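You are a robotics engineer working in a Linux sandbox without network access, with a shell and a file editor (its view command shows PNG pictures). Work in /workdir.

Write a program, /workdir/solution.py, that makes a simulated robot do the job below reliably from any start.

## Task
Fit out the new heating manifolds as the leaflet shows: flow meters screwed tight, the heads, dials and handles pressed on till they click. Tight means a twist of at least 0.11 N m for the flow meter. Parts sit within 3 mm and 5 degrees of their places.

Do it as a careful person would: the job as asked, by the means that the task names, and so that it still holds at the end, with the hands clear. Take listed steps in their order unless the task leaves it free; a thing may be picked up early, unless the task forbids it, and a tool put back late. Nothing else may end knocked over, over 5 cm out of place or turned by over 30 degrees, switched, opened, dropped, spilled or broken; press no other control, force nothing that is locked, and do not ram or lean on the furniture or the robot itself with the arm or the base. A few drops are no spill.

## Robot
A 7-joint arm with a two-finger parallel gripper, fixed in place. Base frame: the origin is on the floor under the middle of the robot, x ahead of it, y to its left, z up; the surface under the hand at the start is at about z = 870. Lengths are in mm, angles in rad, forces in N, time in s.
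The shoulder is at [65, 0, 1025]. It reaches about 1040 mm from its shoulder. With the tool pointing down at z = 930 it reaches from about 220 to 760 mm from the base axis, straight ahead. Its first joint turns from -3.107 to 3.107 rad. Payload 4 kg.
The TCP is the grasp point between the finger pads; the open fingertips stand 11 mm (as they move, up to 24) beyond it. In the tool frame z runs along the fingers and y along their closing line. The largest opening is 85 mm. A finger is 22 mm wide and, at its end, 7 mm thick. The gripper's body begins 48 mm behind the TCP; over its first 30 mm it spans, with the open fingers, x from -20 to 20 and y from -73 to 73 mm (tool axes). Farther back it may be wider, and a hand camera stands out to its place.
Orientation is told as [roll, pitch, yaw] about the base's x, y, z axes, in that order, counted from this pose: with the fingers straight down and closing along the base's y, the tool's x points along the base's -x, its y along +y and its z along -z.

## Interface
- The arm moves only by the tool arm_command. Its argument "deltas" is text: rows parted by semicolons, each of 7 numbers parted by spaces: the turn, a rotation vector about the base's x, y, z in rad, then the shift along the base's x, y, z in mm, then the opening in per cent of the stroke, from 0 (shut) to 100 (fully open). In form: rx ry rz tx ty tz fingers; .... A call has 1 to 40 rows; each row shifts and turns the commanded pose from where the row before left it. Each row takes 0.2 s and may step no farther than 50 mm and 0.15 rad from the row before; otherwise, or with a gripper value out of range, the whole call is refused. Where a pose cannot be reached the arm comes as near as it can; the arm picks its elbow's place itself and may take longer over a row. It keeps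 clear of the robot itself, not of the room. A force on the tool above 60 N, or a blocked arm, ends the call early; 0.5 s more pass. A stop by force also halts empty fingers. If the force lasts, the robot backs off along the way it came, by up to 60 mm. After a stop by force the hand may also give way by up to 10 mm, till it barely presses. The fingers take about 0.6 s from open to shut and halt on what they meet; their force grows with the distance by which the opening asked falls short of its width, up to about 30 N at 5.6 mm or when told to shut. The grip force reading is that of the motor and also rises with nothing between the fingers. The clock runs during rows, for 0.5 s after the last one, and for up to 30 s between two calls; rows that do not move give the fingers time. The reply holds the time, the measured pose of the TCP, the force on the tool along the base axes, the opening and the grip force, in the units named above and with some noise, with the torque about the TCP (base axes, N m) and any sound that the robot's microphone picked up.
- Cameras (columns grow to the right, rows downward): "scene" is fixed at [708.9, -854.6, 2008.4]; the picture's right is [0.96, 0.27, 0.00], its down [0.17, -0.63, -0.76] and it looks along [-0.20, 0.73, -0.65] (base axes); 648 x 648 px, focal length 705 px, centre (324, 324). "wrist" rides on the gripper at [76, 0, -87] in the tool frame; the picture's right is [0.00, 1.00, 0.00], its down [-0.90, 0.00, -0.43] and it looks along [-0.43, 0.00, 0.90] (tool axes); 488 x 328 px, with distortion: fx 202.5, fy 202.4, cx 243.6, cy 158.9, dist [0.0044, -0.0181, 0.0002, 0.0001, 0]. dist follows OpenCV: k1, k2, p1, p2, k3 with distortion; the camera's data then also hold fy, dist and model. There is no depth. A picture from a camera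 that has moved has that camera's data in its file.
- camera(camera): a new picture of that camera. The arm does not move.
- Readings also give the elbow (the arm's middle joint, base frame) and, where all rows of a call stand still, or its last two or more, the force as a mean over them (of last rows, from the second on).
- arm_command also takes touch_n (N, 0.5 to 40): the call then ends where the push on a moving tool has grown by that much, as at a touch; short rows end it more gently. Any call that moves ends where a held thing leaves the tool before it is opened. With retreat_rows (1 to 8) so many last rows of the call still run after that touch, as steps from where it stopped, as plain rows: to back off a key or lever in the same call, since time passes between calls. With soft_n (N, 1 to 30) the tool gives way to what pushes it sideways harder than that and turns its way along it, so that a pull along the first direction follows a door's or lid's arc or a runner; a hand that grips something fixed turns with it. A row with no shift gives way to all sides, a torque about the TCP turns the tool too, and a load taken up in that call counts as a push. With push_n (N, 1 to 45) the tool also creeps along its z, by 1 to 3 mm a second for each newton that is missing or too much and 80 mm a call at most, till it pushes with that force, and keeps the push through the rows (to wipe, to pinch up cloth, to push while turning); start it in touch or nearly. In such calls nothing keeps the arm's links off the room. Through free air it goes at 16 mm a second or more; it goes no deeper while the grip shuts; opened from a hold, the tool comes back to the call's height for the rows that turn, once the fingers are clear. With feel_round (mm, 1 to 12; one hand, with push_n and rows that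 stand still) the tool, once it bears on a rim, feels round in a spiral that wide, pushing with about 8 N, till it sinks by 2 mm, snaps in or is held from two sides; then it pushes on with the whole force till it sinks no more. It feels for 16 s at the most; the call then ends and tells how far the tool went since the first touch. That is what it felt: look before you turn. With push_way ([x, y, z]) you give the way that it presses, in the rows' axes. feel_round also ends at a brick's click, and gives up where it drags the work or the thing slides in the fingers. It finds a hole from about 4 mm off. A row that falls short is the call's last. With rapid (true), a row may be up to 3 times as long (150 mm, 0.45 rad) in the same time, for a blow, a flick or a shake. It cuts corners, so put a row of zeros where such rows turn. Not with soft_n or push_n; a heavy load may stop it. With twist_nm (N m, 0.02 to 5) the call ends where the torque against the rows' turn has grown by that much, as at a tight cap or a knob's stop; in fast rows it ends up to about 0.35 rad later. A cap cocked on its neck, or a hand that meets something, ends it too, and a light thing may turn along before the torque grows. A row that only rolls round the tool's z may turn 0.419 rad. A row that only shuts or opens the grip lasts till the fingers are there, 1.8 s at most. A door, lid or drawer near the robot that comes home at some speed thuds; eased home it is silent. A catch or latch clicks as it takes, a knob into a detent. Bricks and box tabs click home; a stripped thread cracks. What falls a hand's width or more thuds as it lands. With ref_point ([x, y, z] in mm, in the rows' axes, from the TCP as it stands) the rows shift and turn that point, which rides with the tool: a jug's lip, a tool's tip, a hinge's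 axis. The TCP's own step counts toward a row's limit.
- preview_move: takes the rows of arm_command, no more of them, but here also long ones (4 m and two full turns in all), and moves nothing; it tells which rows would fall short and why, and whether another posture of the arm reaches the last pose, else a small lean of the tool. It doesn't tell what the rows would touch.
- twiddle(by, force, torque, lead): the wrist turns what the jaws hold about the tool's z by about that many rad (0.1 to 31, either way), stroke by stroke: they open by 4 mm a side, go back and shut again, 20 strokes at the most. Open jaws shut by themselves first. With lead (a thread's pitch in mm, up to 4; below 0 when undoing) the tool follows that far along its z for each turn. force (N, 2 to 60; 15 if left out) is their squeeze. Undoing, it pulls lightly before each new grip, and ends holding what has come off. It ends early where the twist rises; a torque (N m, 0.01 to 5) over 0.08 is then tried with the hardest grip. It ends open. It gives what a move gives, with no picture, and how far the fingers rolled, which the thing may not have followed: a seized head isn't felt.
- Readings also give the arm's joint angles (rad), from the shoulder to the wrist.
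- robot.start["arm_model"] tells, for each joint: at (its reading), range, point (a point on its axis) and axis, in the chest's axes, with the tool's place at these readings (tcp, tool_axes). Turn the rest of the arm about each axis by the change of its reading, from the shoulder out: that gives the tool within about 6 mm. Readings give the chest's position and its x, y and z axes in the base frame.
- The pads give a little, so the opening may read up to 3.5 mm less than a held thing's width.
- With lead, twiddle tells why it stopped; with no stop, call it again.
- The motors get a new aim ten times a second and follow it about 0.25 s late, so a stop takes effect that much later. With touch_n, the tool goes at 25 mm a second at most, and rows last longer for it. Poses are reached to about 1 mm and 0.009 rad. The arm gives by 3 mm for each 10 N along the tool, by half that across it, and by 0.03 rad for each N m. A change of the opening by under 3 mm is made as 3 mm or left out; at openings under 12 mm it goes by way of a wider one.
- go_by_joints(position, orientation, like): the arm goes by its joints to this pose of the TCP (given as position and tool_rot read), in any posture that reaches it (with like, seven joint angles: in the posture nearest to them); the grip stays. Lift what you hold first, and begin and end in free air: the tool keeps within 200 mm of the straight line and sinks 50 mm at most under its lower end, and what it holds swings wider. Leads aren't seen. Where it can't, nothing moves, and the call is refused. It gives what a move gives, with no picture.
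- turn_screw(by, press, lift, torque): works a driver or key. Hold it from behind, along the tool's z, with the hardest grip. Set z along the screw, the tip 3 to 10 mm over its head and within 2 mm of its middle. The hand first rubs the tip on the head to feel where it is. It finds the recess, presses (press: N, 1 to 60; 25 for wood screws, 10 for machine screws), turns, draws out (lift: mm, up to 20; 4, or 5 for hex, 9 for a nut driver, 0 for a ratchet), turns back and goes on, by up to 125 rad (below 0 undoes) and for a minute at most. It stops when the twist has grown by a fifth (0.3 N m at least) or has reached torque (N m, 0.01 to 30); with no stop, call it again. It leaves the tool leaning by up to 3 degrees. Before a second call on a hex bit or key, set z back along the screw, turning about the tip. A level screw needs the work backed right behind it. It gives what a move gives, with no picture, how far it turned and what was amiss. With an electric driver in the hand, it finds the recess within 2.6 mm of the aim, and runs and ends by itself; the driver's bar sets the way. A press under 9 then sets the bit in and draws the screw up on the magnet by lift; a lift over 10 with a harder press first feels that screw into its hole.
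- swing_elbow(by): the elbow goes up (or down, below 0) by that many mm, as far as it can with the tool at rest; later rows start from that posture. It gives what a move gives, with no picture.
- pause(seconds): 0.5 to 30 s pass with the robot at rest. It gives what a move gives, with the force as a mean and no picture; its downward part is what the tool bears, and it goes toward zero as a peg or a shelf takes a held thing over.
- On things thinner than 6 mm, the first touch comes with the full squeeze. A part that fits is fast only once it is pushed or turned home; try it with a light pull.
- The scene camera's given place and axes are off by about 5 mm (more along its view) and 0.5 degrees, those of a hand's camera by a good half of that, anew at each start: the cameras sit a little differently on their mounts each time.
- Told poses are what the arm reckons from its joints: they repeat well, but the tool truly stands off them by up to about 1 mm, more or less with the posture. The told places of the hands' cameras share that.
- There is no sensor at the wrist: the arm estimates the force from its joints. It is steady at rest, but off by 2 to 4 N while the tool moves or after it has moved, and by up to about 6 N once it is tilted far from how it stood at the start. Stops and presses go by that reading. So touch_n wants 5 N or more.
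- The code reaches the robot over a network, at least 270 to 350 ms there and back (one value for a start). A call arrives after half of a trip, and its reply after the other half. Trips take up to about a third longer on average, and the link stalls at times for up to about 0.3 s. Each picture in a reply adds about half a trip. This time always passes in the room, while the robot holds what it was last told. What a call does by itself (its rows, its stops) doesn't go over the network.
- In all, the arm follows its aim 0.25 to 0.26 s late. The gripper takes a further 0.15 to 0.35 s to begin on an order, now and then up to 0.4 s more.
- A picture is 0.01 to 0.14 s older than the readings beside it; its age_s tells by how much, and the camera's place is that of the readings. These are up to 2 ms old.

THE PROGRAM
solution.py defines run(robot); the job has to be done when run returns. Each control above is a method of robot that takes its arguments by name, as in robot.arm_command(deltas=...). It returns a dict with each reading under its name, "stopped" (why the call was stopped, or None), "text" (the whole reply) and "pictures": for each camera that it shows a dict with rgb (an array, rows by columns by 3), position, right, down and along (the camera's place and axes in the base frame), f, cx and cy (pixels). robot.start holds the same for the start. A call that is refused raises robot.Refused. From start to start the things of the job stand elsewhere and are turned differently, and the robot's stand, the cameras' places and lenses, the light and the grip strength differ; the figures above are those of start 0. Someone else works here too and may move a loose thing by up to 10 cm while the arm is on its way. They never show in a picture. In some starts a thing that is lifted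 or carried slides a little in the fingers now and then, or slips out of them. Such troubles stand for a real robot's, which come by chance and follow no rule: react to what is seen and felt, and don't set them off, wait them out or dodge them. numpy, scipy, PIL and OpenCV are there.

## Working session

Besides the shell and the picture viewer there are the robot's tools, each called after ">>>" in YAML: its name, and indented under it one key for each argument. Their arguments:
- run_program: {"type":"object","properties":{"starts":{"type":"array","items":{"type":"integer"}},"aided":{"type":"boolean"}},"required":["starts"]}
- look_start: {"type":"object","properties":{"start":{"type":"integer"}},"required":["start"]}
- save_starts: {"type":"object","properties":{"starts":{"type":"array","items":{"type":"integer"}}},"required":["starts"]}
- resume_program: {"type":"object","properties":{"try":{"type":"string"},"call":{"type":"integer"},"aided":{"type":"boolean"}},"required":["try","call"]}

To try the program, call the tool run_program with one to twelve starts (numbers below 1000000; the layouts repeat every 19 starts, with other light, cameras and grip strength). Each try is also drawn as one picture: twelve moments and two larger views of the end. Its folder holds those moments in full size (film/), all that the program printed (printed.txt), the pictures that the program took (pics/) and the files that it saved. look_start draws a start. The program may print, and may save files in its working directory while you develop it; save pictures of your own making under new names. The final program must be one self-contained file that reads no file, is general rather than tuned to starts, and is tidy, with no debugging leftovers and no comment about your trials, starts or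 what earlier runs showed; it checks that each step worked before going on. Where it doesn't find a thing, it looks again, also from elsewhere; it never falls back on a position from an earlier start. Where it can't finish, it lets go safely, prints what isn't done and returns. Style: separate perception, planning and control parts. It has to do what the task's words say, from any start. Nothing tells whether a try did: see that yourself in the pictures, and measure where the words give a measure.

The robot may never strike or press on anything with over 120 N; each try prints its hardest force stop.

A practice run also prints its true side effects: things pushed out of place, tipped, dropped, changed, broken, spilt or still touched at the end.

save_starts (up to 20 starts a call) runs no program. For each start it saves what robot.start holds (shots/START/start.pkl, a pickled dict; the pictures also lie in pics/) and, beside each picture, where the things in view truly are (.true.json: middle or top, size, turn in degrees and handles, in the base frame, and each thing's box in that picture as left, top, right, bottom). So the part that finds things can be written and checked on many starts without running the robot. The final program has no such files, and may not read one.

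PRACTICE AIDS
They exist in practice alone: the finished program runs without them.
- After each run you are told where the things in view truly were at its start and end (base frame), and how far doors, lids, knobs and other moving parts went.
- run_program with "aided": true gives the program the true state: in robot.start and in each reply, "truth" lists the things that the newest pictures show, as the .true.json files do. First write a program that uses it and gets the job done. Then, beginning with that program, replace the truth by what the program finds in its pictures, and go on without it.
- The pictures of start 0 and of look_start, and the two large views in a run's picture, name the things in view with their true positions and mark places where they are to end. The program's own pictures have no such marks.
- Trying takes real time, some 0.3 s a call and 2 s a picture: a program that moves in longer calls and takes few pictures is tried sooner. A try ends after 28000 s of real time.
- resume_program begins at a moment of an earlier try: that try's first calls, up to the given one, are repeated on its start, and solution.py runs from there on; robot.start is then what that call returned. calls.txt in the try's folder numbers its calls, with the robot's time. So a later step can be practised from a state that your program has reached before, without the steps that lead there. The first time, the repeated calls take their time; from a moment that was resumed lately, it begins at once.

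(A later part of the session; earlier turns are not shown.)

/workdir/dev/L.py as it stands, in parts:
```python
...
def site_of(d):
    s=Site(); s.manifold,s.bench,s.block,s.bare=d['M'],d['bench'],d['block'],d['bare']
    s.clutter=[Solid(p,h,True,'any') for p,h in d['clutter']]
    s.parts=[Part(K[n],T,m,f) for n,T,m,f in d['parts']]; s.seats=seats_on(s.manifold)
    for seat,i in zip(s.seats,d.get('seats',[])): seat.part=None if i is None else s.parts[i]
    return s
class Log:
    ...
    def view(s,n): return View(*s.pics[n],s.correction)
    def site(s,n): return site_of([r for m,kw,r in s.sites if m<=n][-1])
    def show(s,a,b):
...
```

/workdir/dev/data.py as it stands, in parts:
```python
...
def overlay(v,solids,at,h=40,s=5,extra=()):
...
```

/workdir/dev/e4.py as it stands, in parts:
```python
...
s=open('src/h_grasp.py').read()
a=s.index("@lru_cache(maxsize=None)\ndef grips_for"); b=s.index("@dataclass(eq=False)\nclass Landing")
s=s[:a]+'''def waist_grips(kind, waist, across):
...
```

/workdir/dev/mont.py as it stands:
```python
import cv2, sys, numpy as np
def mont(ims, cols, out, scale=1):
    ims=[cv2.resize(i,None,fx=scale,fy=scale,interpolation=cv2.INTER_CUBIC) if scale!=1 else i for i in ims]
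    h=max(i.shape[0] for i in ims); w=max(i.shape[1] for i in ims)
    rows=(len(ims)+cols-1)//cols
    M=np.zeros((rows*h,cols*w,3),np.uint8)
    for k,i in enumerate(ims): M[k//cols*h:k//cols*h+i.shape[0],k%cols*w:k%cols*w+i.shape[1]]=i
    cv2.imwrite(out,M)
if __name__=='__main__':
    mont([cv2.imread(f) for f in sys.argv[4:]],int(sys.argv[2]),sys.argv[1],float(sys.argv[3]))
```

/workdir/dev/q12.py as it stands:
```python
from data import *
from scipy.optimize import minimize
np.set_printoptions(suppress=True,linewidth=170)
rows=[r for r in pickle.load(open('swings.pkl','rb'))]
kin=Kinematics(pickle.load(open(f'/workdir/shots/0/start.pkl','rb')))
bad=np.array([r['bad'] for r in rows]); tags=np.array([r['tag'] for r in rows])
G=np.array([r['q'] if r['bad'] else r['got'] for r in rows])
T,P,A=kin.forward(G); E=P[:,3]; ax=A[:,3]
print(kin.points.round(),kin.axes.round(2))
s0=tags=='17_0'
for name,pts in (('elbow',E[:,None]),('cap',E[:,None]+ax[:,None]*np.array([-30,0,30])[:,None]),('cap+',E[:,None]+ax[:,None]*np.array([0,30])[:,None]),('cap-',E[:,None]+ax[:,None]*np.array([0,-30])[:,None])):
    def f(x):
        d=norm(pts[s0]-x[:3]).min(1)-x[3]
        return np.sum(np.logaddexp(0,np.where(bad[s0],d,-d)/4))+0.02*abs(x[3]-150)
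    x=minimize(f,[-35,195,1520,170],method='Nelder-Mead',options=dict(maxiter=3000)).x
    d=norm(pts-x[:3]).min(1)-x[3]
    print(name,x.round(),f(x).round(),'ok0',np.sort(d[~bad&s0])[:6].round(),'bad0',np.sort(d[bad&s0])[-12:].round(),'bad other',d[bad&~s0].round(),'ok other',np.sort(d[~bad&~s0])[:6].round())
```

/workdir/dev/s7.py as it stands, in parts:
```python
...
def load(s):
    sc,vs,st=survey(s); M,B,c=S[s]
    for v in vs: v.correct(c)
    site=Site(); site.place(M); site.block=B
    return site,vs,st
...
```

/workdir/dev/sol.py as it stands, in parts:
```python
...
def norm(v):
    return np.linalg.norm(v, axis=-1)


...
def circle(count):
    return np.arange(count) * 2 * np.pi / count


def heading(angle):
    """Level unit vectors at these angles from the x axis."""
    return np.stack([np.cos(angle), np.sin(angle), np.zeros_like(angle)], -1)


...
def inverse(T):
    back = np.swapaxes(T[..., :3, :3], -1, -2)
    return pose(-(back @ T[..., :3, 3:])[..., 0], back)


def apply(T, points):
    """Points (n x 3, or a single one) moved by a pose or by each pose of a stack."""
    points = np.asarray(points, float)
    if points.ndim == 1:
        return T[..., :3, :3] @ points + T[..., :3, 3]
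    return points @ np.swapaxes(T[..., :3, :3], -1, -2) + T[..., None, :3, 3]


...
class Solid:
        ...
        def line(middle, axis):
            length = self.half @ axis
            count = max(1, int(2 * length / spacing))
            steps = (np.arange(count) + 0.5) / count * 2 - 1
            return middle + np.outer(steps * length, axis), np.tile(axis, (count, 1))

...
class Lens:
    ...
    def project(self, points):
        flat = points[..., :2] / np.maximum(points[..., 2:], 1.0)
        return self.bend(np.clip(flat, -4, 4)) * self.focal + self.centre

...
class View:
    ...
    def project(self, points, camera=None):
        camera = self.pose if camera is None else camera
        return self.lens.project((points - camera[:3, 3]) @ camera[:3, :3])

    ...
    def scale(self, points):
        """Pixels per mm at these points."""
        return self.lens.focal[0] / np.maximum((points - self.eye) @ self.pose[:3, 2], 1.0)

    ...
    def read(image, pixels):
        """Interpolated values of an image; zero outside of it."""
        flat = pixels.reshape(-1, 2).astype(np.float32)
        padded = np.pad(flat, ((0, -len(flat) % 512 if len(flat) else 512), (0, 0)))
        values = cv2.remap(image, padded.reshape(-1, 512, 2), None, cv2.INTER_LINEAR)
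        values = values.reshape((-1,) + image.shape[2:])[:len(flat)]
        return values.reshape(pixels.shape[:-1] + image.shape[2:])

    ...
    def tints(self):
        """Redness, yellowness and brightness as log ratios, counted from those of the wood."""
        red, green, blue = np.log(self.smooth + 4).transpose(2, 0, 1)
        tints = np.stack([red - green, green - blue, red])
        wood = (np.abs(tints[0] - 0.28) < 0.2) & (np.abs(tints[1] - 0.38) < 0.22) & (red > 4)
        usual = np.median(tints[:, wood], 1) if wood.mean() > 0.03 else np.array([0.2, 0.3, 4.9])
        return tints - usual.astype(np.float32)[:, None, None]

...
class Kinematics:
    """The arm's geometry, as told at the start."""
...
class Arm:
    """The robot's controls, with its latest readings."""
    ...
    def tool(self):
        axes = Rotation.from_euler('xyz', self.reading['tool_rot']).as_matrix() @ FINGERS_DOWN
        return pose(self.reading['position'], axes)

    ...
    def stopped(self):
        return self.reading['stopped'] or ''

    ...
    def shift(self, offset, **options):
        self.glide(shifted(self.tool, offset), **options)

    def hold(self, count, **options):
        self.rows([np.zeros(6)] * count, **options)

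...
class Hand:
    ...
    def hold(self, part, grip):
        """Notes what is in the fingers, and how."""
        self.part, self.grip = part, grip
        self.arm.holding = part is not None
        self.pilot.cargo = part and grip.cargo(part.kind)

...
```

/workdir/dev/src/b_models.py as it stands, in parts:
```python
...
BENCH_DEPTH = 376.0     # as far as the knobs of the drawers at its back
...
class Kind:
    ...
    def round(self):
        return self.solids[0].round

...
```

```bash
cd /workdir/dev; export OMP_NUM_THREADS=1; cat >> q12.py <<'E'
d=norm(E-(-141,124,1407))-198
for i in np.argsort(d):
    if not s0[i] and d[i]<-25: print(rows[i]['tag'],rows[i]['n'],bad[i],G[i].round(2),E[i].round(),d[i].round())
E
python q12.py | tail -n +19 | head -70
```

```text
14_2 827 False [-0.3  -0.56 -0.56  2.29 -0.23  0.96 -0.12] [-157.   62. 1380.] -128.0
14_9 793 False [-0.54 -0.33  0.    2.28 -0.26  0.87  0.68] [ -61.   65. 1423.] -97.0
12_2 4 False [-0.21 -0.39 -0.01  2.07 -0.11  1.02  0.25] [ -96.   28. 1415.] -92.0
13_2 4 False [-0.21 -0.39 -0.    2.07 -0.11  1.02  0.26] [ -96.   28. 1415.] -92.0
14_2 4 False [-0.21 -0.39 -0.    2.07 -0.11  1.02  0.26] [ -96.   28. 1415.] -91.0
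17_10 5 True [-0.73 -0.31 -0.73  1.88 -0.23  1.23  0.8 ] [ -44.   83. 1424.] -91.0
17_10 7 False [-0.18 -0.38  0.01  2.11 -0.33  1.03  0.28] [ -94.   23. 1416.] -87.0
14_2 831 False [-0.4  -0.31  0.12  2.15 -0.12  1.09  0.69] [ -59.   44. 1426.] -82.0
14_2 202 True [-0.96 -0.3  -1.24  1.94  0.47  1.43 -1.39] [ -22.   99. 1426.] -75.0
14_2 204 True [-0.96 -0.3  -1.24  1.94  0.47  1.43 -1.39] [ -22.   99. 1426.] -75.0
17_10 6 True [-0.71 -0.24 -0.77  1.83 -0.17  1.27  0.97] [ -24.   63. 1432.] -64.0
17_10 3 True [-0.7  -0.2  -0.8   1.8  -0.14  1.29  1.05] [ -13.   52. 1436.] -48.0
14_9 792 False [ 0.03 -0.31 -0.02  2.26  0.02  0.87 -0.05] [ -69.   -9. 1425.] -45.0
14_4 810 False [-0.37 -0.2   0.03  2.2  -0.2   0.8   0.52] [ -21.   26. 1437.] -41.0
17_14 802 False [ 0.15 -0.38  0.    2.3   0.08  0.83 -0.18] [ -95.  -29. 1415.] -38.0
17_11 792 False [ 0.15 -0.38  0.    2.3   0.08  0.84 -0.18] [ -94.  -29. 1416.] -38.0
17_17 983 False [ 0.03 -0.25  0.02  2.23  0.02  0.76 -0.01] [ -44.   -8. 1433.] -32.0
12_2 6 False [-0.11 -0.21 -0.03  2.03  0.08  1.08 -0.48] [ -29.    4. 1436.] -32.0
13_2 3 False [ 0.02 -0.24  0.    1.81 -0.07  1.28  1.06] [ -42.   -7. 1433.] -31.0
14_2 826 False [ 0.09 -0.27 -0.26  2.06 -0.12  1.12  0.5 ] [ -52.  -15. 1430.] -31.0
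13_2 6 False [-0.09 -0.21 -0.01  2.03  0.08  1.07 -0.48] [ -29.    3. 1436.] -31.0
12_2 3 False [ 0.04 -0.25  0.01  1.82 -0.06  1.28  1.05] [ -42.   -9. 1433.] -30.0
14_2 3 False [ 0.04 -0.25  0.02  1.82 -0.07  1.28  1.06] [ -42.   -9. 1433.] -30.0
14_2 6 False [-0.1  -0.21 -0.02  2.03  0.08  1.08 -0.48] [ -28.    3. 1436.] -30.0
14_9 4 False [-0.09 -0.2   0.02  1.96 -0.06  0.94  0.15] [ -25.    3. 1437.] -27.0
13_9 4 False [-0.1  -0.2   0.01  1.96 -0.06  0.94  0.14] [ -23.    3. 1437.] -26.0
```

```bash
cd /workdir/dev; export OMP_NUM_THREADS=1; cat > q13.py <<'E'
from data import *
np.set_printoptions(suppress=True,linewidth=170)
rows=[r for r in pickle.load(open('swings.pkl','rb'))]
kin=Kinematics(pickle.load(open(f'/workdir/shots/0/start.pkl','rb')))
bad=np.array([r['bad'] for r in rows]); tags=np.array([r['tag'] for r in rows]); s0=tags=='17_0'
G=np.array([r['q'] if r['bad'] else r['got'] for r in rows])
up=kin.upper*(heading(G[:,0])*np.sin(G[:,1])[:,None]+Z*np.cos(G[:,1])[:,None]); E=kin.shoulder+up
for c,R,Rm in (((-30,185,1510),175,100),((-30,185,1500),170,100),((-35,180,1490),160,100),((-40,180,1480),160,95)):
    dh=norm(E-c)-R; dm=np.min([norm((kin.shoulder+up*f-(-65,170,0))[:,:2]) for f in (.6,.8,1)],0)-Rm
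    d=np.minimum(dh,dm)
    print(c,R,'bad',np.sort(d[bad])[-8:].round(),'ok0 excl',np.mean(d[~bad&s0]<0).round(2),'other excl',np.sum(d[~bad&~s0]<0), 'bad other',d[bad&~s0].round())
E
python q13.py; cat s11.py; cat ed.py
```

```text
(-30, 185, 1510) 175 bad [-18. -17. -17. -17. -17. -17. -16. -15.] ok0 excl 0.36 other excl 19 bad other [-55. -55. -23. -44. -33.]
(-30, 185, 1500) 170 bad [-20. -19. -19. -18. -18. -17. -17. -17.] ok0 excl 0.36 other excl 21 bad other [-57. -57. -23. -46. -33.]
(-35, 180, 1490) 160 bad [-18. -17. -17. -17. -17. -17. -16. -15.] ok0 excl 0.35 other excl 15 bad other [-56. -56. -20. -46. -31.]
(-40, 180, 1480) 160 bad [-22. -21. -21. -21. -19. -18. -18. -18.] ok0 excl 0.35 other excl 17 bad other [-60. -60. -23. -51. -34.]
from s7 import *
K={k.name:k for k in STOCK}
def seat_for(kind,site):
    M=site.manifold
    if kind is INSERT: return M@pose(RETURN_PORTS[1]-Z*14)
    if kind is HEAD: return M@pose(RETURN_PORTS[1]-Z*6)
    if kind is METER: return M@pose(FLOW_PORTS[1]-Z*14)
    c=kind.name.split()[0]
    if 'dial' in kind.name: return M@pose(POCKETS[c]-Z*16)
    return M@pose(SPINDLES[c]-Z*10)@turn(Z,np.pi/2)
F=pickle.load(open('/workdir/dev/found_all.pkl','rb'))
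def setup(s):
    site,vs,st=load(s); site.parts=[Part(K[n],T) for n,T in F[s]]
    g=np.array([(x,y,0) for x in range(80,320,30) for y in range(-540,460,30)],float); site.bare=apply(site.bench,g)
    kin=Kinematics(st); return site,kin,Planner(kin,site,Router(kin,site))
if __name__=='__main__':
  for s in eval(sys.argv[1]):
    site,kin,pl=setup(s); out=[]
    for p in sorted(site.parts,key=lambda p:list(STOCK).index(p.kind)):
        t=time.time(); k=pl.pick(p,Seat(p.kind,seat_for(p.kind,site))); t=time.time()-t
        tag=f"{short(p.kind.name)}{np.degrees(p.tilt):.0f}"
        if k is None: out.append(f"{tag}{apply(inverse(site.manifold),p.middle).round()} NONE {t:.1f}s"); continue
        if len(sys.argv)>2 or k.cost>10.5 or t>4: out.append(f"{tag}{apply(inverse(site.manifold),p.middle)[:2].round()} c{k.cost:.1f} w{k.grip.width:.0f}/{k.opening} sl{np.degrees(k.grip.slant):.0f} {k.landing.manner}{np.degrees(angle_between(k.landing.pose[:3,2],Z)):.0f} {t:.1f}s")
    print(s,'; '.join(out),flush=True)
def sub(f,a,b,n=1):
    p='/workdir/dev/src/'+f; s=open(p).read(); assert s.count(a)>=1,(f,a); assert n==0 or s.count(a)==n,(f,a,s.count(a)); open(p,'w').write(s.replace(a,b))
```

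```bash
cd /workdir/dev; ls -t *.py | head -40 | tr '\n' ' '; cat build.py; grep -n "DRAG" -B2 -A3 ../runs/017_start10/trace.txt | cut -c1-170 | head -60
```

```text
q13.py q12.py q11.py q9.py q10.py q8.py q7.py sol.py rec.py e6.py e5.py q6.py e4.py q5.py s7.py e3.py q4.py e2.py q3.py e1.py q2.py q1.py t8.py xa.py L.py t7.py t6.py t5.py t4.py ed.py t3.py t2.py t1.py i6.py m1.py data.py i5.py i4.py i3.py x1.py import glob,sys
def source(upto='z'):
    return ''.join(open(f).read() for f in sorted(glob.glob('/workdir/dev/src/*.py')) if f.split('/')[-1][0]<=upto)
if __name__=='__main__':
    s=source()
    open('/workdir/dev/sol.py','w').write(s)
    for extra in sys.argv[1:]: s+='\n\n'+open(extra).read()
    open('/workdir/solution.py','w').write(s)
150-769 1993s   TROUBLE in advance Trouble the red handle is hard to get at; others go first at [182, -335, 137] []
151-774 2000s plan red handle[228,-386,8] t90 m0.88 TRUE[2.7,-1.3,0.0] t90 c17.5 w22/31 sl135 lean45 -> flat90 [70, -514] 0.3s
152:774 2000s   DRAG [-50.   0.   0.] 1.8s
153-788 2035s   TROUBLE in advance Trouble the red handle is not where it was at [156, -384, 127] []
154-791 2039s plan red handle[229,-387,8] t90 m0.87 TRUE[2.3,-0.8,0.0] t90 c19.4 w22/27 sl135 lean45 -> flat90 [70, -514] 0.2s
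155-791 2039s   TROUBLE in advance Trouble the red handle is hard to get at; others go first at [149, -342, 124] []
156-797 2046s plan red handle[229,-387,8] t90 m0.82 TRUE[2.9,-0.7,-0.0] t90 c18.6 w22/27 sl135 lean45 -> flat90 [70, -514] 0.3s
157:797 2046s   DRAG [-60.   0.   0.] 1.9s
158-811 2082s   TROUBLE in advance Trouble the red handle is not where it was at [145, -373, 126] []
159-814 2087s plan red handle[230,-386,8] t90 m0.92 TRUE[1.6,-0.4,0.0] t90 c21.1 w22/27 sl135 lean45 -> flat90 [70, -514] 0.2s
160-814 2087s   TROUBLE in advance Trouble the red handle is hard to get at; others go first at [150, -341, 124] []
161-820 2094s plan red handle[229,-386,8] t90 m0.85 TRUE[1.9,-0.3,-0.0] t90 c20.3 w22/27 sl135 lean45 -> flat90 [70, -514] 0.2s
162:820 2094s   DRAG [-60.   0.   0.] 1.9s
163-835 2130s   TROUBLE in advance Trouble the red handle is not where it was at [146, -372, 126] []
164-838 2134s plan red handle[230,-386,8] t90 m0.92 TRUE[2.3,-0.6,0.0] t90 NONE 0.2s
165-838 2134s   TROUBLE in advance Trouble the red handle is hard to get at; others go first at [150, -341, 124] []
166-844 2141s plan red handle[230,-386,8] t90 m0.87 TRUE[2.7,-0.6,-0.0] t90 c20.8 w22/27 sl135 lean45 -> flat90 [70, -514] 0.2s
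167:844 2141s   DRAG [-60.   0.   0.] 1.8s
168-859 2177s   TROUBLE in advance Trouble the red handle is not where it was at [147, -372, 126] []
169-862 2182s plan red handle[231,-385,8] t90 m0.89 TRUE[1.9,-1.0,0.0] t90 NONE 0.2s
170-862 2182s   TROUBLE in advance Trouble the red handle is hard to get at; others go first at [151, -341, 124] []
171-868 2189s plan red handle[230,-386,8] t90 m0.81 TRUE[2.4,-0.8,0.0] t90 c21.4 w22/27 sl135 lean45 -> flat90 [70, -514] 0.3s
172:868 2189s   DRAG [-60.   0.   0.] 2.1s
173-882 2224s   TROUBLE in advance Trouble the red handle is not where it was at [146, -372, 126] []
174-885 2229s plan red handle[231,-385,8] t90 m0.91 TRUE[2.3,-1.2,0.0] t90 NONE 0.2s
175-885 2229s   TROUBLE in advance Trouble the red handle is hard to get at; others go first at [152, -341, 124] []
176-891 2236s plan red handle[231,-385,8] t90 m0.85 TRUE[2.8,-1.0,0.0] t90 NONE 0.2s
177:891 2236s   DRAG [-60.   0.   0.] 2.0s
178-905 2270s   TROUBLE in advance Trouble the red handle is not where it was at [147, -373, 126] []
179-918 2295s   seat 4 True TRUE[1.3,0.8,-0.3] t0
180-918 2295s   seat 5 True TRUE[1.1,0.8,-0.3] t0
--
191-922 2308s   TROUBLE in advance Trouble the red handle is hard to get at; others go first at [152, -341, 124] []
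192-928 2314s plan red handle[231,-385,8] t90 m0.78 TRUE[2.0,-1.6,-0.0] t90 NONE 0.2s
193:928 2314s   DRAG [-60.   0.   0.] 2.1s
194-942 2349s   TROUBLE in advance Trouble the red handle is not where it was at [147, -371, 126] []
195-945 2354s plan red handle[231,-385,8] t90 m0.89 TRUE[2.4,-0.5,0.0] t90 NONE 0.2s
196-945 2354s   TROUBLE in advance Trouble the red handle is hard to get at; others go first at [151, -341, 124] []
197-951 2361s plan red handle[231,-385,8] t90 m0.83 TRUE[2.8,-0.5,0.0] t90 NONE 0.2s
198:951 2361s   DRAG [-60.   0.   0.] 1.8s
199-965 2394s   TROUBLE in advance Trouble the red handle is not where it was at [147, -372, 126] []
200-968 2400s plan red handle[232,-385,8] t90 m0.90 TRUE[1.8,-0.7,0.0] t90 NONE 0.1s
201-968 2400s   TROUBLE in advance Trouble the red handle is hard to get at; others go first at [152, -340, 124] []
202-974 2406s plan red handle[231,-385,8] t90 m0.86 TRUE[2.2,-0.6,0.0] t90 NONE 0.2s
203:974 2406s   DRAG [-60.   0.   0.] 2.0s
204-988 2439s   TROUBLE in advance Trouble the red handle is not where it was at [147, -370, 126] []
205-991 2444s plan red handle[232,-385,8] t90 m0.92 TRUE[2.3,-0.5,0.0] t90 NONE 0.1s
206-991 2444s   TROUBLE in advance Trouble the red handle is hard to get at; others go first at [152, -340, 124] []
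207-997 2450s plan red handle[232,-385,8] t90 m0.88 TRUE[2.9,-0.7,0.0] t90 NONE 0.1s
208:997 2450s   DRAG [-60.   0.   0.] 2.1s
209-1011 2485s   TROUBLE in advance Trouble the red handle is not where it was at [147, -371, 126] []
210-1014 2490s plan red handle[233,-385,8] t90 m0.89 TRUE[2.4,-0.8,0.0] t90 NONE 0.1s
211-1014 2490s   TROUBLE in advance Trouble the red handle is hard to get at; others go first at [152, -340, 124] []
212-1020 2496s plan red handle[232,-385,8] t90 m0.81 TRUE[3.0,-0.9,-0.0] t90 NONE 0.1s
213:1020 2496s   DRAG [-60.   0.   0.] 2.1s
214-1033 2525s   TROUBLE in advance Trouble the red handle is not where it was at [149, -371, 126] []
215-1036 2530s plan red handle[233,-386,8] t90 m0.95 TRUE[2.5,-0.4,0.0] t90 NONE 0.1s
216-1036 2530s   TROUBLE in advance Trouble the red handle is hard to get at; others go first at [152, -341, 123] []
217-1042 2537s plan red handle[233,-386,8] t90 m0.84 TRUE[2.8,-0.4,-0.0] t90 NONE 0.1s
218:1042 2537s   DRAG [-60.   0.   0.] 1.9s
```

```bash
cd /workdir/dev; export OMP_NUM_THREADS=1; cat xa.py | head -40; python - <<'E'
from L import *
np.set_printoptions(suppress=True,linewidth=170)
L=Log('17_10'); L.show(774,788); print([ (n,kw) for n,kw,r in L.sites if 760<n<800])
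ims=[cv2.resize(L.view(n).rgb[...,::-1],None,fx=1.5,fy=1.5) for n in L.pics if 765<n<792][:4]
print([n for n in L.pics if 765<n<792])
cv2.imwrite('/workdir/dev/a.png',np.vstack([np.hstack(ims[:2]),np.hstack(ims[2:4])]))
E
```

```text
def run(robot):
    arm = Arm(robot); arm.asked = 0; here = arm.tool[:3, 3]
    def p(tag):
        t = robot.camera(camera='wrist')['truth']; t = min([x for x in t if 'centre' in x], key=lambda x: norm(here - x['centre']))
        print(tag, arm.tool[2, 3].round(1), arm.reading.get('fingers rolled'), arm.reading.get('strokes'), arm.reading['time'], arm.reading.get('heard'), arm.stopped[:40], t['centre'], t.get('yaw'), t.get('turned'))
    p('start')
    for by, f in ((6, .16), (6, .16), (4, .16), (1.5, .1), (1.5, .1), (3, .1), (3, .13), (3, .16), (3, .2), (3, .25), (3, .32), (3, .4), (3, .55), (3, .8)):
        arm.send('twiddle', by=by, force=20, torque=f, lead=1.5); p((by, f))
        if arm.sounds: break
774 camera 
775 arm_co {} [ 171.  -360.7  141.3] z [ 0.2   0.42 -0.88] F [-1.0, 1.8, 0.6] w 0.0 {"joints allow a turn about the tool's z of": [2.793, -4.538]}
776 go_by_ {} [ 166.2 -383.4  142.5] z [ 0.26  0.33 -0.91] F [1.5, 0.4, -0.3] w 0.0 {}
777 go_by_ {} [ 160.  -406.7  147.2] z [ 0.32  0.25 -0.92] F [0.4, 0.2, 0.4] w 0.0 {}
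778 go_by_ {} [ 211.6 -391.3  130.4] z [ 0.41  0.4  -0.82] F [0.8, 0.3, -0.3] w 0.0 {}
779 arm_co {} [ 211.2 -390.5   61.1] z [ 0.41  0.4  -0.82] F [-0.5, 0.3, 1.7] w 0.0 {"joints allow a turn about the tool's z of": [1.047, -6.283]}
780 arm_co {'touch_n': 7.0} [ 211.3 -391.    40.4] z [ 0.41  0.41 -0.82] F [0.4, 0.2, 0.9] w 0.0 {'stopped': "stopped in row 13: the force on the tool changed by as much as was asked; the commanded pose now lies on the row's line, as far along as 
781 arm_co {'touch_n': 15} [ 162.1 -390.2   40.2] z [ 0.41  0.4  -0.82] F [-0.1, 1.5, -0.8] w 0.0 {"joints allow a turn about the tool's z of": [1.222, -6.283]}
782 arm_co {} [ 161.8 -390.6   65.5] z [ 0.41  0.41 -0.82] F [-0.2, 0.9, -0.6] w 0.0 {"joints allow a turn about the tool's z of": [1.047, -6.283]}
783 arm_co {} [ 161.8 -390.4  135.2] z [ 0.41  0.4  -0.82] F [0.7, 0.8, 0.2] w 0.0 {"joints allow a turn about the tool's z of": [0.873, -6.283]}
784 go_by_ {} [ 132.6 -370.4  148.3] z [ 0.09  0.22 -0.97] F [0.2, -0.1, 0.4] w 0.0 {}
785 go_by_ {} [ 121.2 -328.   131.4] z [-0.04  0.04 -1.  ] F [0.6, -0.3, 1.2] w 0.0 {}
786 camera 
787 go_by_ {} [ 156.1 -384.2  126.7] z [ 0.08  0.27 -0.96] F [-0.5, 0.9, -0.5] w 0.0 {}
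788 camera 
[(765, {'tag': 'seat', 'seat': 14, 'views': 1}), (765, {'tag': 'inspect', 'part': 0}), (769, {'tag': 'pick', 'part': 15, 'seat': 15}), (769, {'tag': 'inspect', 'part': 15}), (774, {'tag': 'pick', 'part': 15, 'seat': 15}), (782, {'tag': 'inspect', 'part': 15}), (789, {'tag': 'inspect', 'part': 15}), (791, {'tag': 'pick', 'part': 15, 'seat': 15}), (792, {'tag': 'inspect', 'part': 15}), (797, {'tag': 'pick', 'part': 15, 'seat': 15})]
[769, 771, 774, 786, 788, 791]
```

View /workdir/dev/a.png

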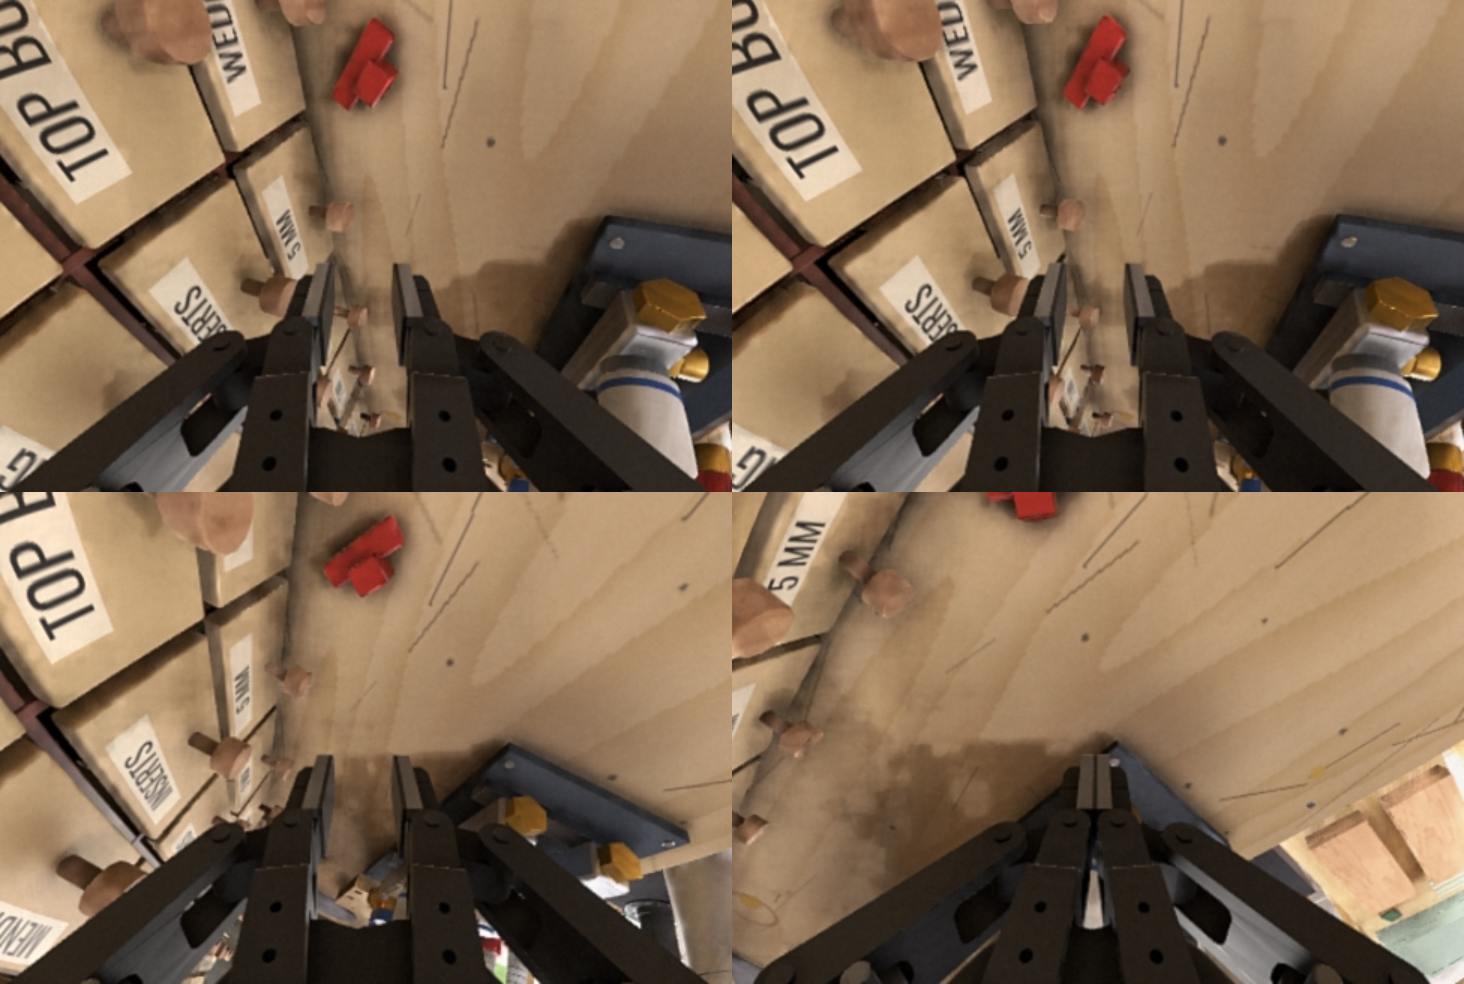

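```bash
cd /workdir/dev; export OMP_NUM_THREADS=1; python - <<'E'
from L import *
L=Log('17_10'); M=L.sites[0][2]['M']; print(M[:3,0].tolist())
open('xb.py','w').write('''
def run(robot):
    arm = Arm(robot); arm.asked = 0; here = arm.tool[:3, 3]; back = -np.array(%r)
    def p(tag):
        t = robot.camera(camera='wrist')['truth']; t = min([x for x in t if 'centre' in x], key=lambda x: norm(here - x['centre']))
        print(tag, arm.tool[:3, 3].round(1), arm.force, arm.stopped[:60], t['centre'], t.get('yaw'), t.get('tilt'))
    p('start')
    arm.shift(-Z * 30, step=2.5, touch_n=7); p('touch')
    arm.hold(4, push_n=8, push_way=[0, 0, -1]); p('press')
    arm.shift(back * 25, step=3, push_n=8, push_way=[0, 0, -1]); p('drag')
    arm.shift(back * 25, step=3, push_n=8, push_way=[0, 0, -1]); p('drag')
    arm.shift(Z * 25); p('up')
''' % M[:3,0].round(4).tolist())
E
python build.py xb.py; grep -n "" ../runs/017_start10/calls.txt | sed -n 776,783p | cut -c1-150
```

```text
[0.9999877059712091, 0.004958619408550184, 0.0]
776:776 2015.5 s arm_command
777:777 2018.9 s arm_command
778:778 2022.4 s arm_command
779:779 2023.8 s arm_command
780:780 2025.4 s arm_command
781:781 2028.6 s go_by_joints
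782:782 2032.9 s go_by_joints
783:783 2033.2 s camera
```

>>> resume_program:
  try: "017_start10"
  call: 776
  aided: true

```text
start 10: the program ran to its end; ended at 1933 s after 11 calls; force stops 0; side effects: none; picture: runs/018_start10/film.png
truly, at the start (base frame, mm): valve insert middle [561.0, 203.0, 888.0], turned -97.0 degrees; valve insert middle [545.0, 305.0, 888.0], turned 87.0 degrees; valve insert middle [289.0, 295.0, 888.0], turned -17.0 degrees; valve insert middle [519.0, 208.0, 888.0], turned 100.0 degrees; flow meter middle [503.0, 459.0, 883.0], turned 110.0 degrees; valve head middle [424.0, -200.0, 890.0], turned 117.0 degrees; flow meter middle [423.0, 540.0, 883.0], turned 178.0 degrees; valve head middle [520.0, 16.0, 890.0], turned 88.0 degrees; flow meter middle [457.0, 226.0, 895.0], turned -94.0 degrees; valve head middle [331.0, -287.0, 890.0], turned -56.0 degrees; flow meter middle [310.0, 533.0, 883.0], turned 177.0 degrees; valve head middle [465.0, -396.0, 890.0], turned 49.0 degrees; dial thermometer middle [433.0, 304.0, 883.0], turned 43.0 degrees; wing handle middle [613.0, -213.0, 878.0], turned 52.0 degrees; dial thermometer middle [529.0, 378.0, 886.0], turned 145.0 degrees; wing handle middle [323.0, -172.0, 878.0], turned 33.0 degrees
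truly, at the end (base frame, mm): flow meter middle [342.0, 115.0, 967.0], turned -138.0 degrees; valve head middle [426.0, 90.0, 964.0], turned -41.0 degrees; flow meter middle [574.0, 498.0, 883.0], turned -154.0 degrees; valve head middle [426.0, -60.0, 964.0], turned -79.0 degrees; flow meter middle [342.0, 65.0, 967.0], turned -112.0 degrees; valve head middle [426.0, 40.0, 964.0], turned 64.0 degrees; flow meter middle [342.0, -35.0, 967.0], turned -154.0 degrees; valve head middle [426.0, -11.0, 964.0], turned -168.0 degrees; dial thermometer middle [342.0, 173.0, 951.0], turned 135.0 degrees; wing handle middle [609.0, -210.0, 878.0], turned 53.0 degrees; dial thermometer middle [426.0, 173.0, 946.0], turned 107.0 degrees; wing handle middle [426.0, 238.0, 950.0], turned 90.0 degrees; wedges drawer middle [746.0, -254.0, 899.0], slid to 0.0 (shut 0.0, open 160.0); top bolts drawer middle [746.0, -254.0, 981.0], slid to 0.0 (shut 0.0, open 160.0); green packer drawer middle [746.0, -118.0, 899.0], slid to 0.0 (shut 0.0, open 160.0); inserts drawer middle [746.0, -118.0, 981.0], slid to 0.0 (shut 0.0, open 160.0)
truly, parts that move: wedges drawer slides from 0 (shut) to 160 (open) mm: 0 at the start, 0 to 0 on the way, 0 at the end; top bolts drawer slides from 0 (shut) to 160 (open) mm: 0 at the start, 0 to 0 on the way, 0 at the end; green packer drawer slides from 0 (shut) to 160 (open) mm: 0 at the start, 0 to 0 on the way, 0 at the end; inserts drawer slides from 0 (shut) to 160 (open) mm: 0 at the start, 0 to 0 on the way, 0 at the end
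start [ 595.6 -217.6  931.8] [-1.   0.3  0.2]  [613.0, -213.0, 878.0] 52.0 90
touch [ 595.7 -217.8  910.3] [-0.6 -0.6  0.2] stopped in row 12: the force on the tool changed by as much  [614.0, -213.0, 878.0] 52.0 90
press [ 595.9 -218.   910.3] [-3.   0.3  9.1]  [614.0, -213.0, 878.0] 52.0 90
drag [ 571.2 -217.4  902.5] [0.6 0.5 3.8]  [605.0, -212.0, 884.0] 57.0 74
drag [ 548.8 -217.6  894.7] [ 4.8 -0.4  6.2]  [609.0, -210.0, 878.0] 53.0 90
up [ 545.3 -217.6  914. ] [ 0.7 -0.2  0.1]  [609.0, -210.0, 878.0] 53.0 90
```

```bash
cd /workdir/runs; for s in 12 17; do echo == $s; grep -n "plan\|DRAG\|TROUBLE" 017_start$s/trace.txt | grep -B2 -A2 "DRAG\|NONE\|hard to" | grep -v "not where\|^--" | cut -c1-150 | awk 'NR<=14 || NR%6==0' | head -36; done
```

```text
== 12
2:49 121s plan blue handle[100,-295,7] t90 m0.95 TRUE[-0.1,1.3,0.0] t90 NONE 0.7s
3:49 121s   TROUBLE in advance Trouble the blue handle is hard to get at; others go first at [59, -254, 113] []
4:52 126s plan meter[4,13,27] t99 m0.92 TRUE[-1.2,1.2,-1.1] t99 NONE 1.4s
5:52 126s   TROUBLE in advance Trouble the flow meter is hard to get at; others go first at [-61, 26, 121] []
6:54 130s plan meter[-5,103,27] t99 m0.94 TRUE[-0.9,0.2,-1.1] t99 c13.1 w27/36 sl105 lean30 -> flat98 [28, -420] 1.2s
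10:77 176s plan meter[-72,108,26] t98 m0.76 TRUE[-1.3,1.0,-0.5] t99 c11.2 w27/43 sl105 lean7 -> flat98 [160, -76] 1.0s
14:103 231s plan blue handle[101,-295,7] t90 m0.87 TRUE[-0.5,1.1,-0.0] t90 NONE 0.1s
15:103 231s   DRAG [10.  0.  0.] 4.7s
16:120 272s plan meter[4,13,27] t99 m0.83 TRUE[-1.3,1.1,-1.0] t99 c21.8 w68/84 sl90 lean13 -> flat98 [-72, -440] 0.7s
17:120 272s   DRAG [ 0. 70.  0.] 6.2s
18:133 308s plan blue handle[100,-295,7] t90 m0.91 TRUE[-0.5,1.1,-0.0] t90 NONE 0.1s
19:133 308s   DRAG [10.  0.  0.] 4.9s
21:150 350s plan meter[-10,28,27] t99 m0.77 TRUE[-1.4,0.5,-1.1] t99 NONE 0.5s
22:150 350s   TROUBLE in advance Trouble the flow meter is hard to get at; others go first at [-67, 7, 125] []
27:174 401s   TROUBLE in advance Trouble the flow meter is hard to get at; others go first at [-66, 34, 124] []
34:204 460s   DRAG [13. 48.  0.] 7.5s
130:668 1622s plan meter[-74,227,36] t0 m0.98 TRUE[-1.5,0.2,-0.1] t0 c0.2 w27/43 sl0 lean0 -> fit0 [-42, -158] 0.3s
143:721 1848s   DRAG [ 0. 10.  0.] 7.5s
192:974 2494s plan blue handle[102,-295,7] t90 m0.92 TRUE[-0.1,0.6,-0.0] t90 NONE 0.1s
199:1000 2549s plan blue handle[103,-294,7] t90 m0.93 TRUE[0.1,1.2,0.0] t90 NONE 0.2s
205:1048 2671s plan blue handle[103,-295,7] t90 m0.87 TRUE[-0.1,0.9,-0.0] t90 c16.7 w54/59 sl90 lean0 -> flat90 [28, -426] 0.3s
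== 17
2:51 126s plan head[47,-342,20] t90 m0.93 TRUE[1.7,-0.3,-0.1] t90 c6.5 w40/56 sl60 lean30 -> flat0 [40, -399] 3.2s
6:76 182s plan head[-101,-327,20] t90 m0.93 TRUE[1.5,-0.8,-0.1] t90 c6.7 w40/56 sl75 lean15 -> flat0 [-60, -379] 1.5s
10:100 233s plan meter[-4,24,27] t98 m0.90 TRUE[-0.1,-0.7,-0.2] t97 NONE 1.5s
11:100 233s   TROUBLE in advance Trouble the flow meter is hard to get at; others go first at [38, -22, 124] []
12:103 240s plan meter[106,36,15] t99 m0.90 TRUE[0.2,0.3,-0.4] t99 c10.4 w17/33 sl75 lean26 -> hole0 [63, 227] 2.0s
16:128 295s plan meter[119,-50,15] t99 m0.92 TRUE[0.6,0.4,-0.4] t99 c9.6 w27/43 sl75 lean26 -> hole0 [-75, 227] 1.0s
20:153 344s plan meter[-4,24,27] t98 m0.86 TRUE[0.2,-0.2,-0.2] t97 NONE 0.5s
21:153 344s   DRAG [ 8. 29.  0.] 5.3s
23:172 381s plan meter[-2,25,27] t99 m0.85 TRUE[0.8,0.4,-0.2] t98 NONE 0.5s
24:172 381s   TROUBLE in advance Trouble the flow meter is hard to get at; others go first at [-63, 24, 125] []
25:179 390s plan meter[-2,25,27] t99 m0.88 TRUE[0.7,0.5,-0.2] t98 NONE 0.5s
26:179 390s   DRAG [ 0. 30.  0.] 5.5s
28:199 428s plan meter[-3,27,27] t99 m0.85 TRUE[0.2,-0.6,-0.2] t98 NONE 0.5s
29:199 428s   TROUBLE in advance Trouble the flow meter is hard to get at; others go first at [-63, 25, 125] []
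34:226 474s   TROUBLE in advance Trouble the flow meter is hard to get at; others go first at [-65, 22, 124] []
```

```bash
cd /workdir/dev; export OMP_NUM_THREADS=1; python - <<'E'
from L import *
np.set_printoptions(suppress=True,linewidth=170)
ims=[]
for tag,ns in (('17_12',(49,52)),('17_17',(100,))):
    L=Log(tag)
    for n in ns:
        m,kw,r=[x for x in L.sites if x[0]==n and x[1]['tag']=='pick'][0]; site=site_of(r); p=site.parts[kw['part']]
        v=L.view(max(k for k in L.pics if k<=n)); T=inverse(site.manifold)@p.pose
        print(tag,n,p.kind.name,T[:3,3].round(),'z',T[:3,2].round(2),'x',T[:3,0].round(2),'robot at',apply(inverse(site.manifold),(60,0,0)).round())
        ims.append(overlay(v,p.solids,p.middle,h=90,s=3))
cv2.imwrite('/workdir/dev/a.png',np.hstack(ims))
E
grep "^[0-9]* [0-9]*s plan meter" ../runs/017_start17/trace.txt | sed -n 8,16p | cut -c1-150; cat q7.py
```

```text
17_12 49 blue handle [  86. -302.    7.] z [0.89 0.45 0.  ] x [-0.45  0.89 -0.  ] robot at [-425. -173. -871.]
17_12 52 flow meter [16. -7. 30.] z [-0.53  0.84 -0.15] x [-0.85 -0.53 -0.  ] robot at [-425. -173. -871.]
17_17 100 flow meter [ 1. 48. 30.] z [-0.18 -0.97 -0.15] x [ 0.98 -0.19  0.  ] robot at [-423.   26. -870.]
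206 437s plan meter[-3,27,27] t99 m0.90 TRUE[0.2,-0.5,-0.2] t98 NONE 0.5s
226 474s plan meter[-4,23,27] t98 m0.87 TRUE[0.7,0.4,-0.2] t96 NONE 0.5s
233 483s plan meter[-4,23,27] t98 m0.88 TRUE[0.5,0.2,-0.2] t96 NONE 0.5s
253 520s plan meter[-2,26,27] t91 m0.89 TRUE[0.6,0.0,-1.2] t90 c16.0 w67/83 sl90 lean1 -> flat98 [172, -140] 2.0s
518 1047s plan meter[-75,227,36] t0 m0.95 TRUE[-0.1,-0.0,0.9] t0 c0.2 w27/43 sl0 lean0 -> fit0 [-42, -58] 0.3s
545 1199s plan meter[62,228,36] t0 m0.93 TRUE[0.5,0.3,0.9] t0 c0.2 w27/43 sl0 lean0 -> fit0 [-42, -108] 0.4s
568 1335s plan meter[158,-119,15] t98 m0.90 TRUE[1.2,0.2,-0.4] t98 c8.9 w27/43 sl75 lean26 -> hole0 [-75, 227] 1.0s
589 1378s plan meter[-75,226,36] t0 m0.95 TRUE[-0.0,0.6,0.9] t0 c0.2 w27/43 sl0 lean0 -> fit0 [-42, -158] 0.3s
613 1517s plan meter[55,347,15] t98 m0.88 TRUE[-0.1,0.7,-0.4] t99 c11.5 w66/82 sl90 lean8 -> flat98 [-12, 421] 1.7s
from s11 import *
for s,at in eval(sys.argv[1]):
    site,kin,pl=setup(s)
    p=min(site.parts,key=lambda p:norm(apply(inverse(site.manifold),p.middle)[:2]-at))
    t=time.time(); k=pl.drag(p,np.inf); t=time.time()-t
    if k is None: print(s,at,'NONE %.1f'%t); continue
    T=inverse(site.manifold)@k.path[2]
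    p.pose=shifted(p.pose,k.shift); q=pl.pick(p,None)
    print(s,at,(k.shift@site.manifold[:3,:3]).round(),f"{t:.1f}s",T[:3,3].round(),T[:3,2].round(2),T[:3,1].round(2),q and q.cost)
```

View /workdir/dev/a.png

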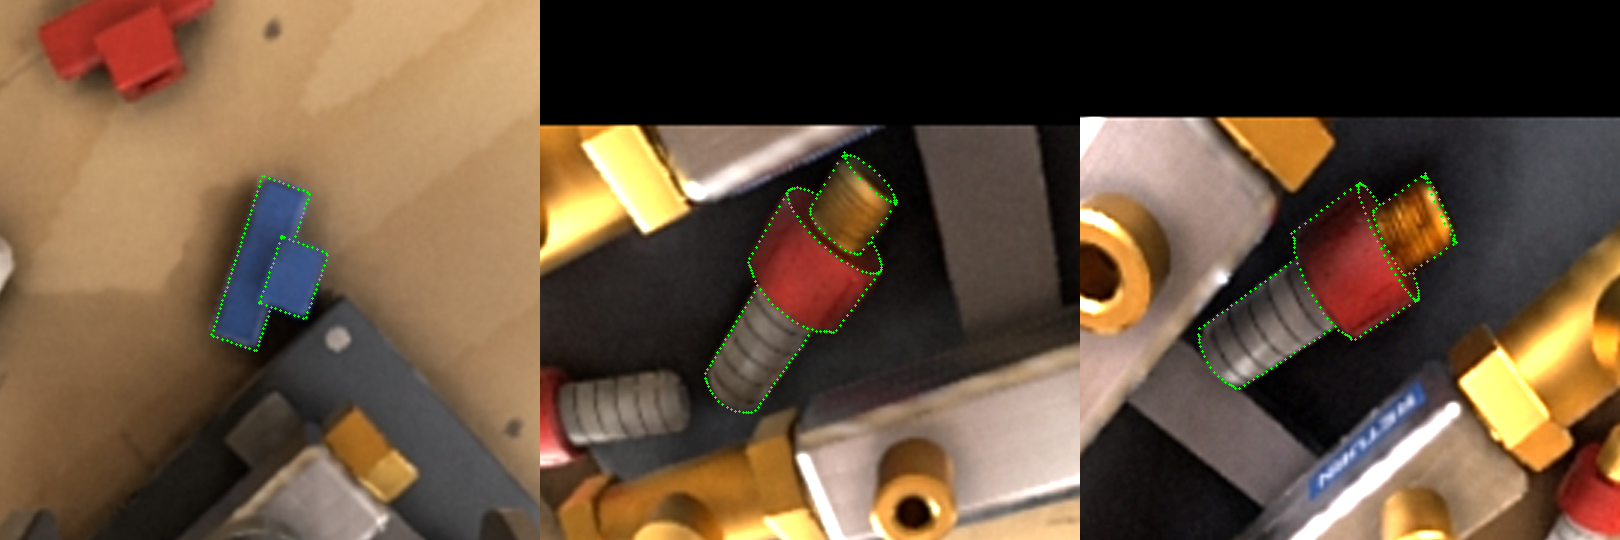

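```bash
cd /workdir/dev; export OMP_NUM_THREADS=1; cat > k1.py <<'E'
from L import *
np.set_printoptions(suppress=True,linewidth=170)
out=[]
for tag in sys.argv[1:]:
    L=Log(tag); n0,kw,r=L.sites[0]; site=site_of(r); vs=[L.view(n) for n in L.pics if n<=n0]
    ys=np.arange(-740,741,1.0)
    # plane through the lowest knob row, seen from above
    x,y=np.meshgrid(np.arange(BENCH_DEPTH-30,BENCH_DEPTH+45,1.0),ys,indexing='ij')
    G=apply(site.bench,np.dstack([x,y,0*x+29]))
    tot=0;cnt=0
    for v in vs:
        px=v.project(G); s=v.read(v.open_sight,px)*v.scale(G)**3
        tot=tot+s[...,None]*v.read(v.smooth,px); cnt=cnt+s
    out.append(np.uint8(tot/(cnt[...,None]+1e-6))[::-1,:,::-1])
    P=apply(site.bench,np.stack([0*ys+BENCH_DEPTH+6,ys,0*ys+29],-1))
    im=np.full((130,len(ys),3),255,np.uint8); cv2.line(im,(0,100),(2000,100),(200,200,200)); cv2.line(im,(0,60),(2000,60),(200,200,200))
    for i,v in enumerate(vs):
        px=v.project(P); s=v.read(v.open_sight,px)>0.99; t=v.tints(); red=v.read(np.float32(t[0]-0.3*t[1]),px)
        col=tuple(int(c) for c in np.random.default_rng(i).integers(0,220,3))
        for j in np.flatnonzero(s&(v.scale(P)>0.45)): cv2.circle(im,(int(j),int(100-400*red[j])),0,col)
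    out.append(im)
cv2.imwrite('/workdir/dev/a.png',np.vstack(out))
E
python k1.py 17_10 17_0 17_12 17_5 17_14
```

```text
(no output)
```

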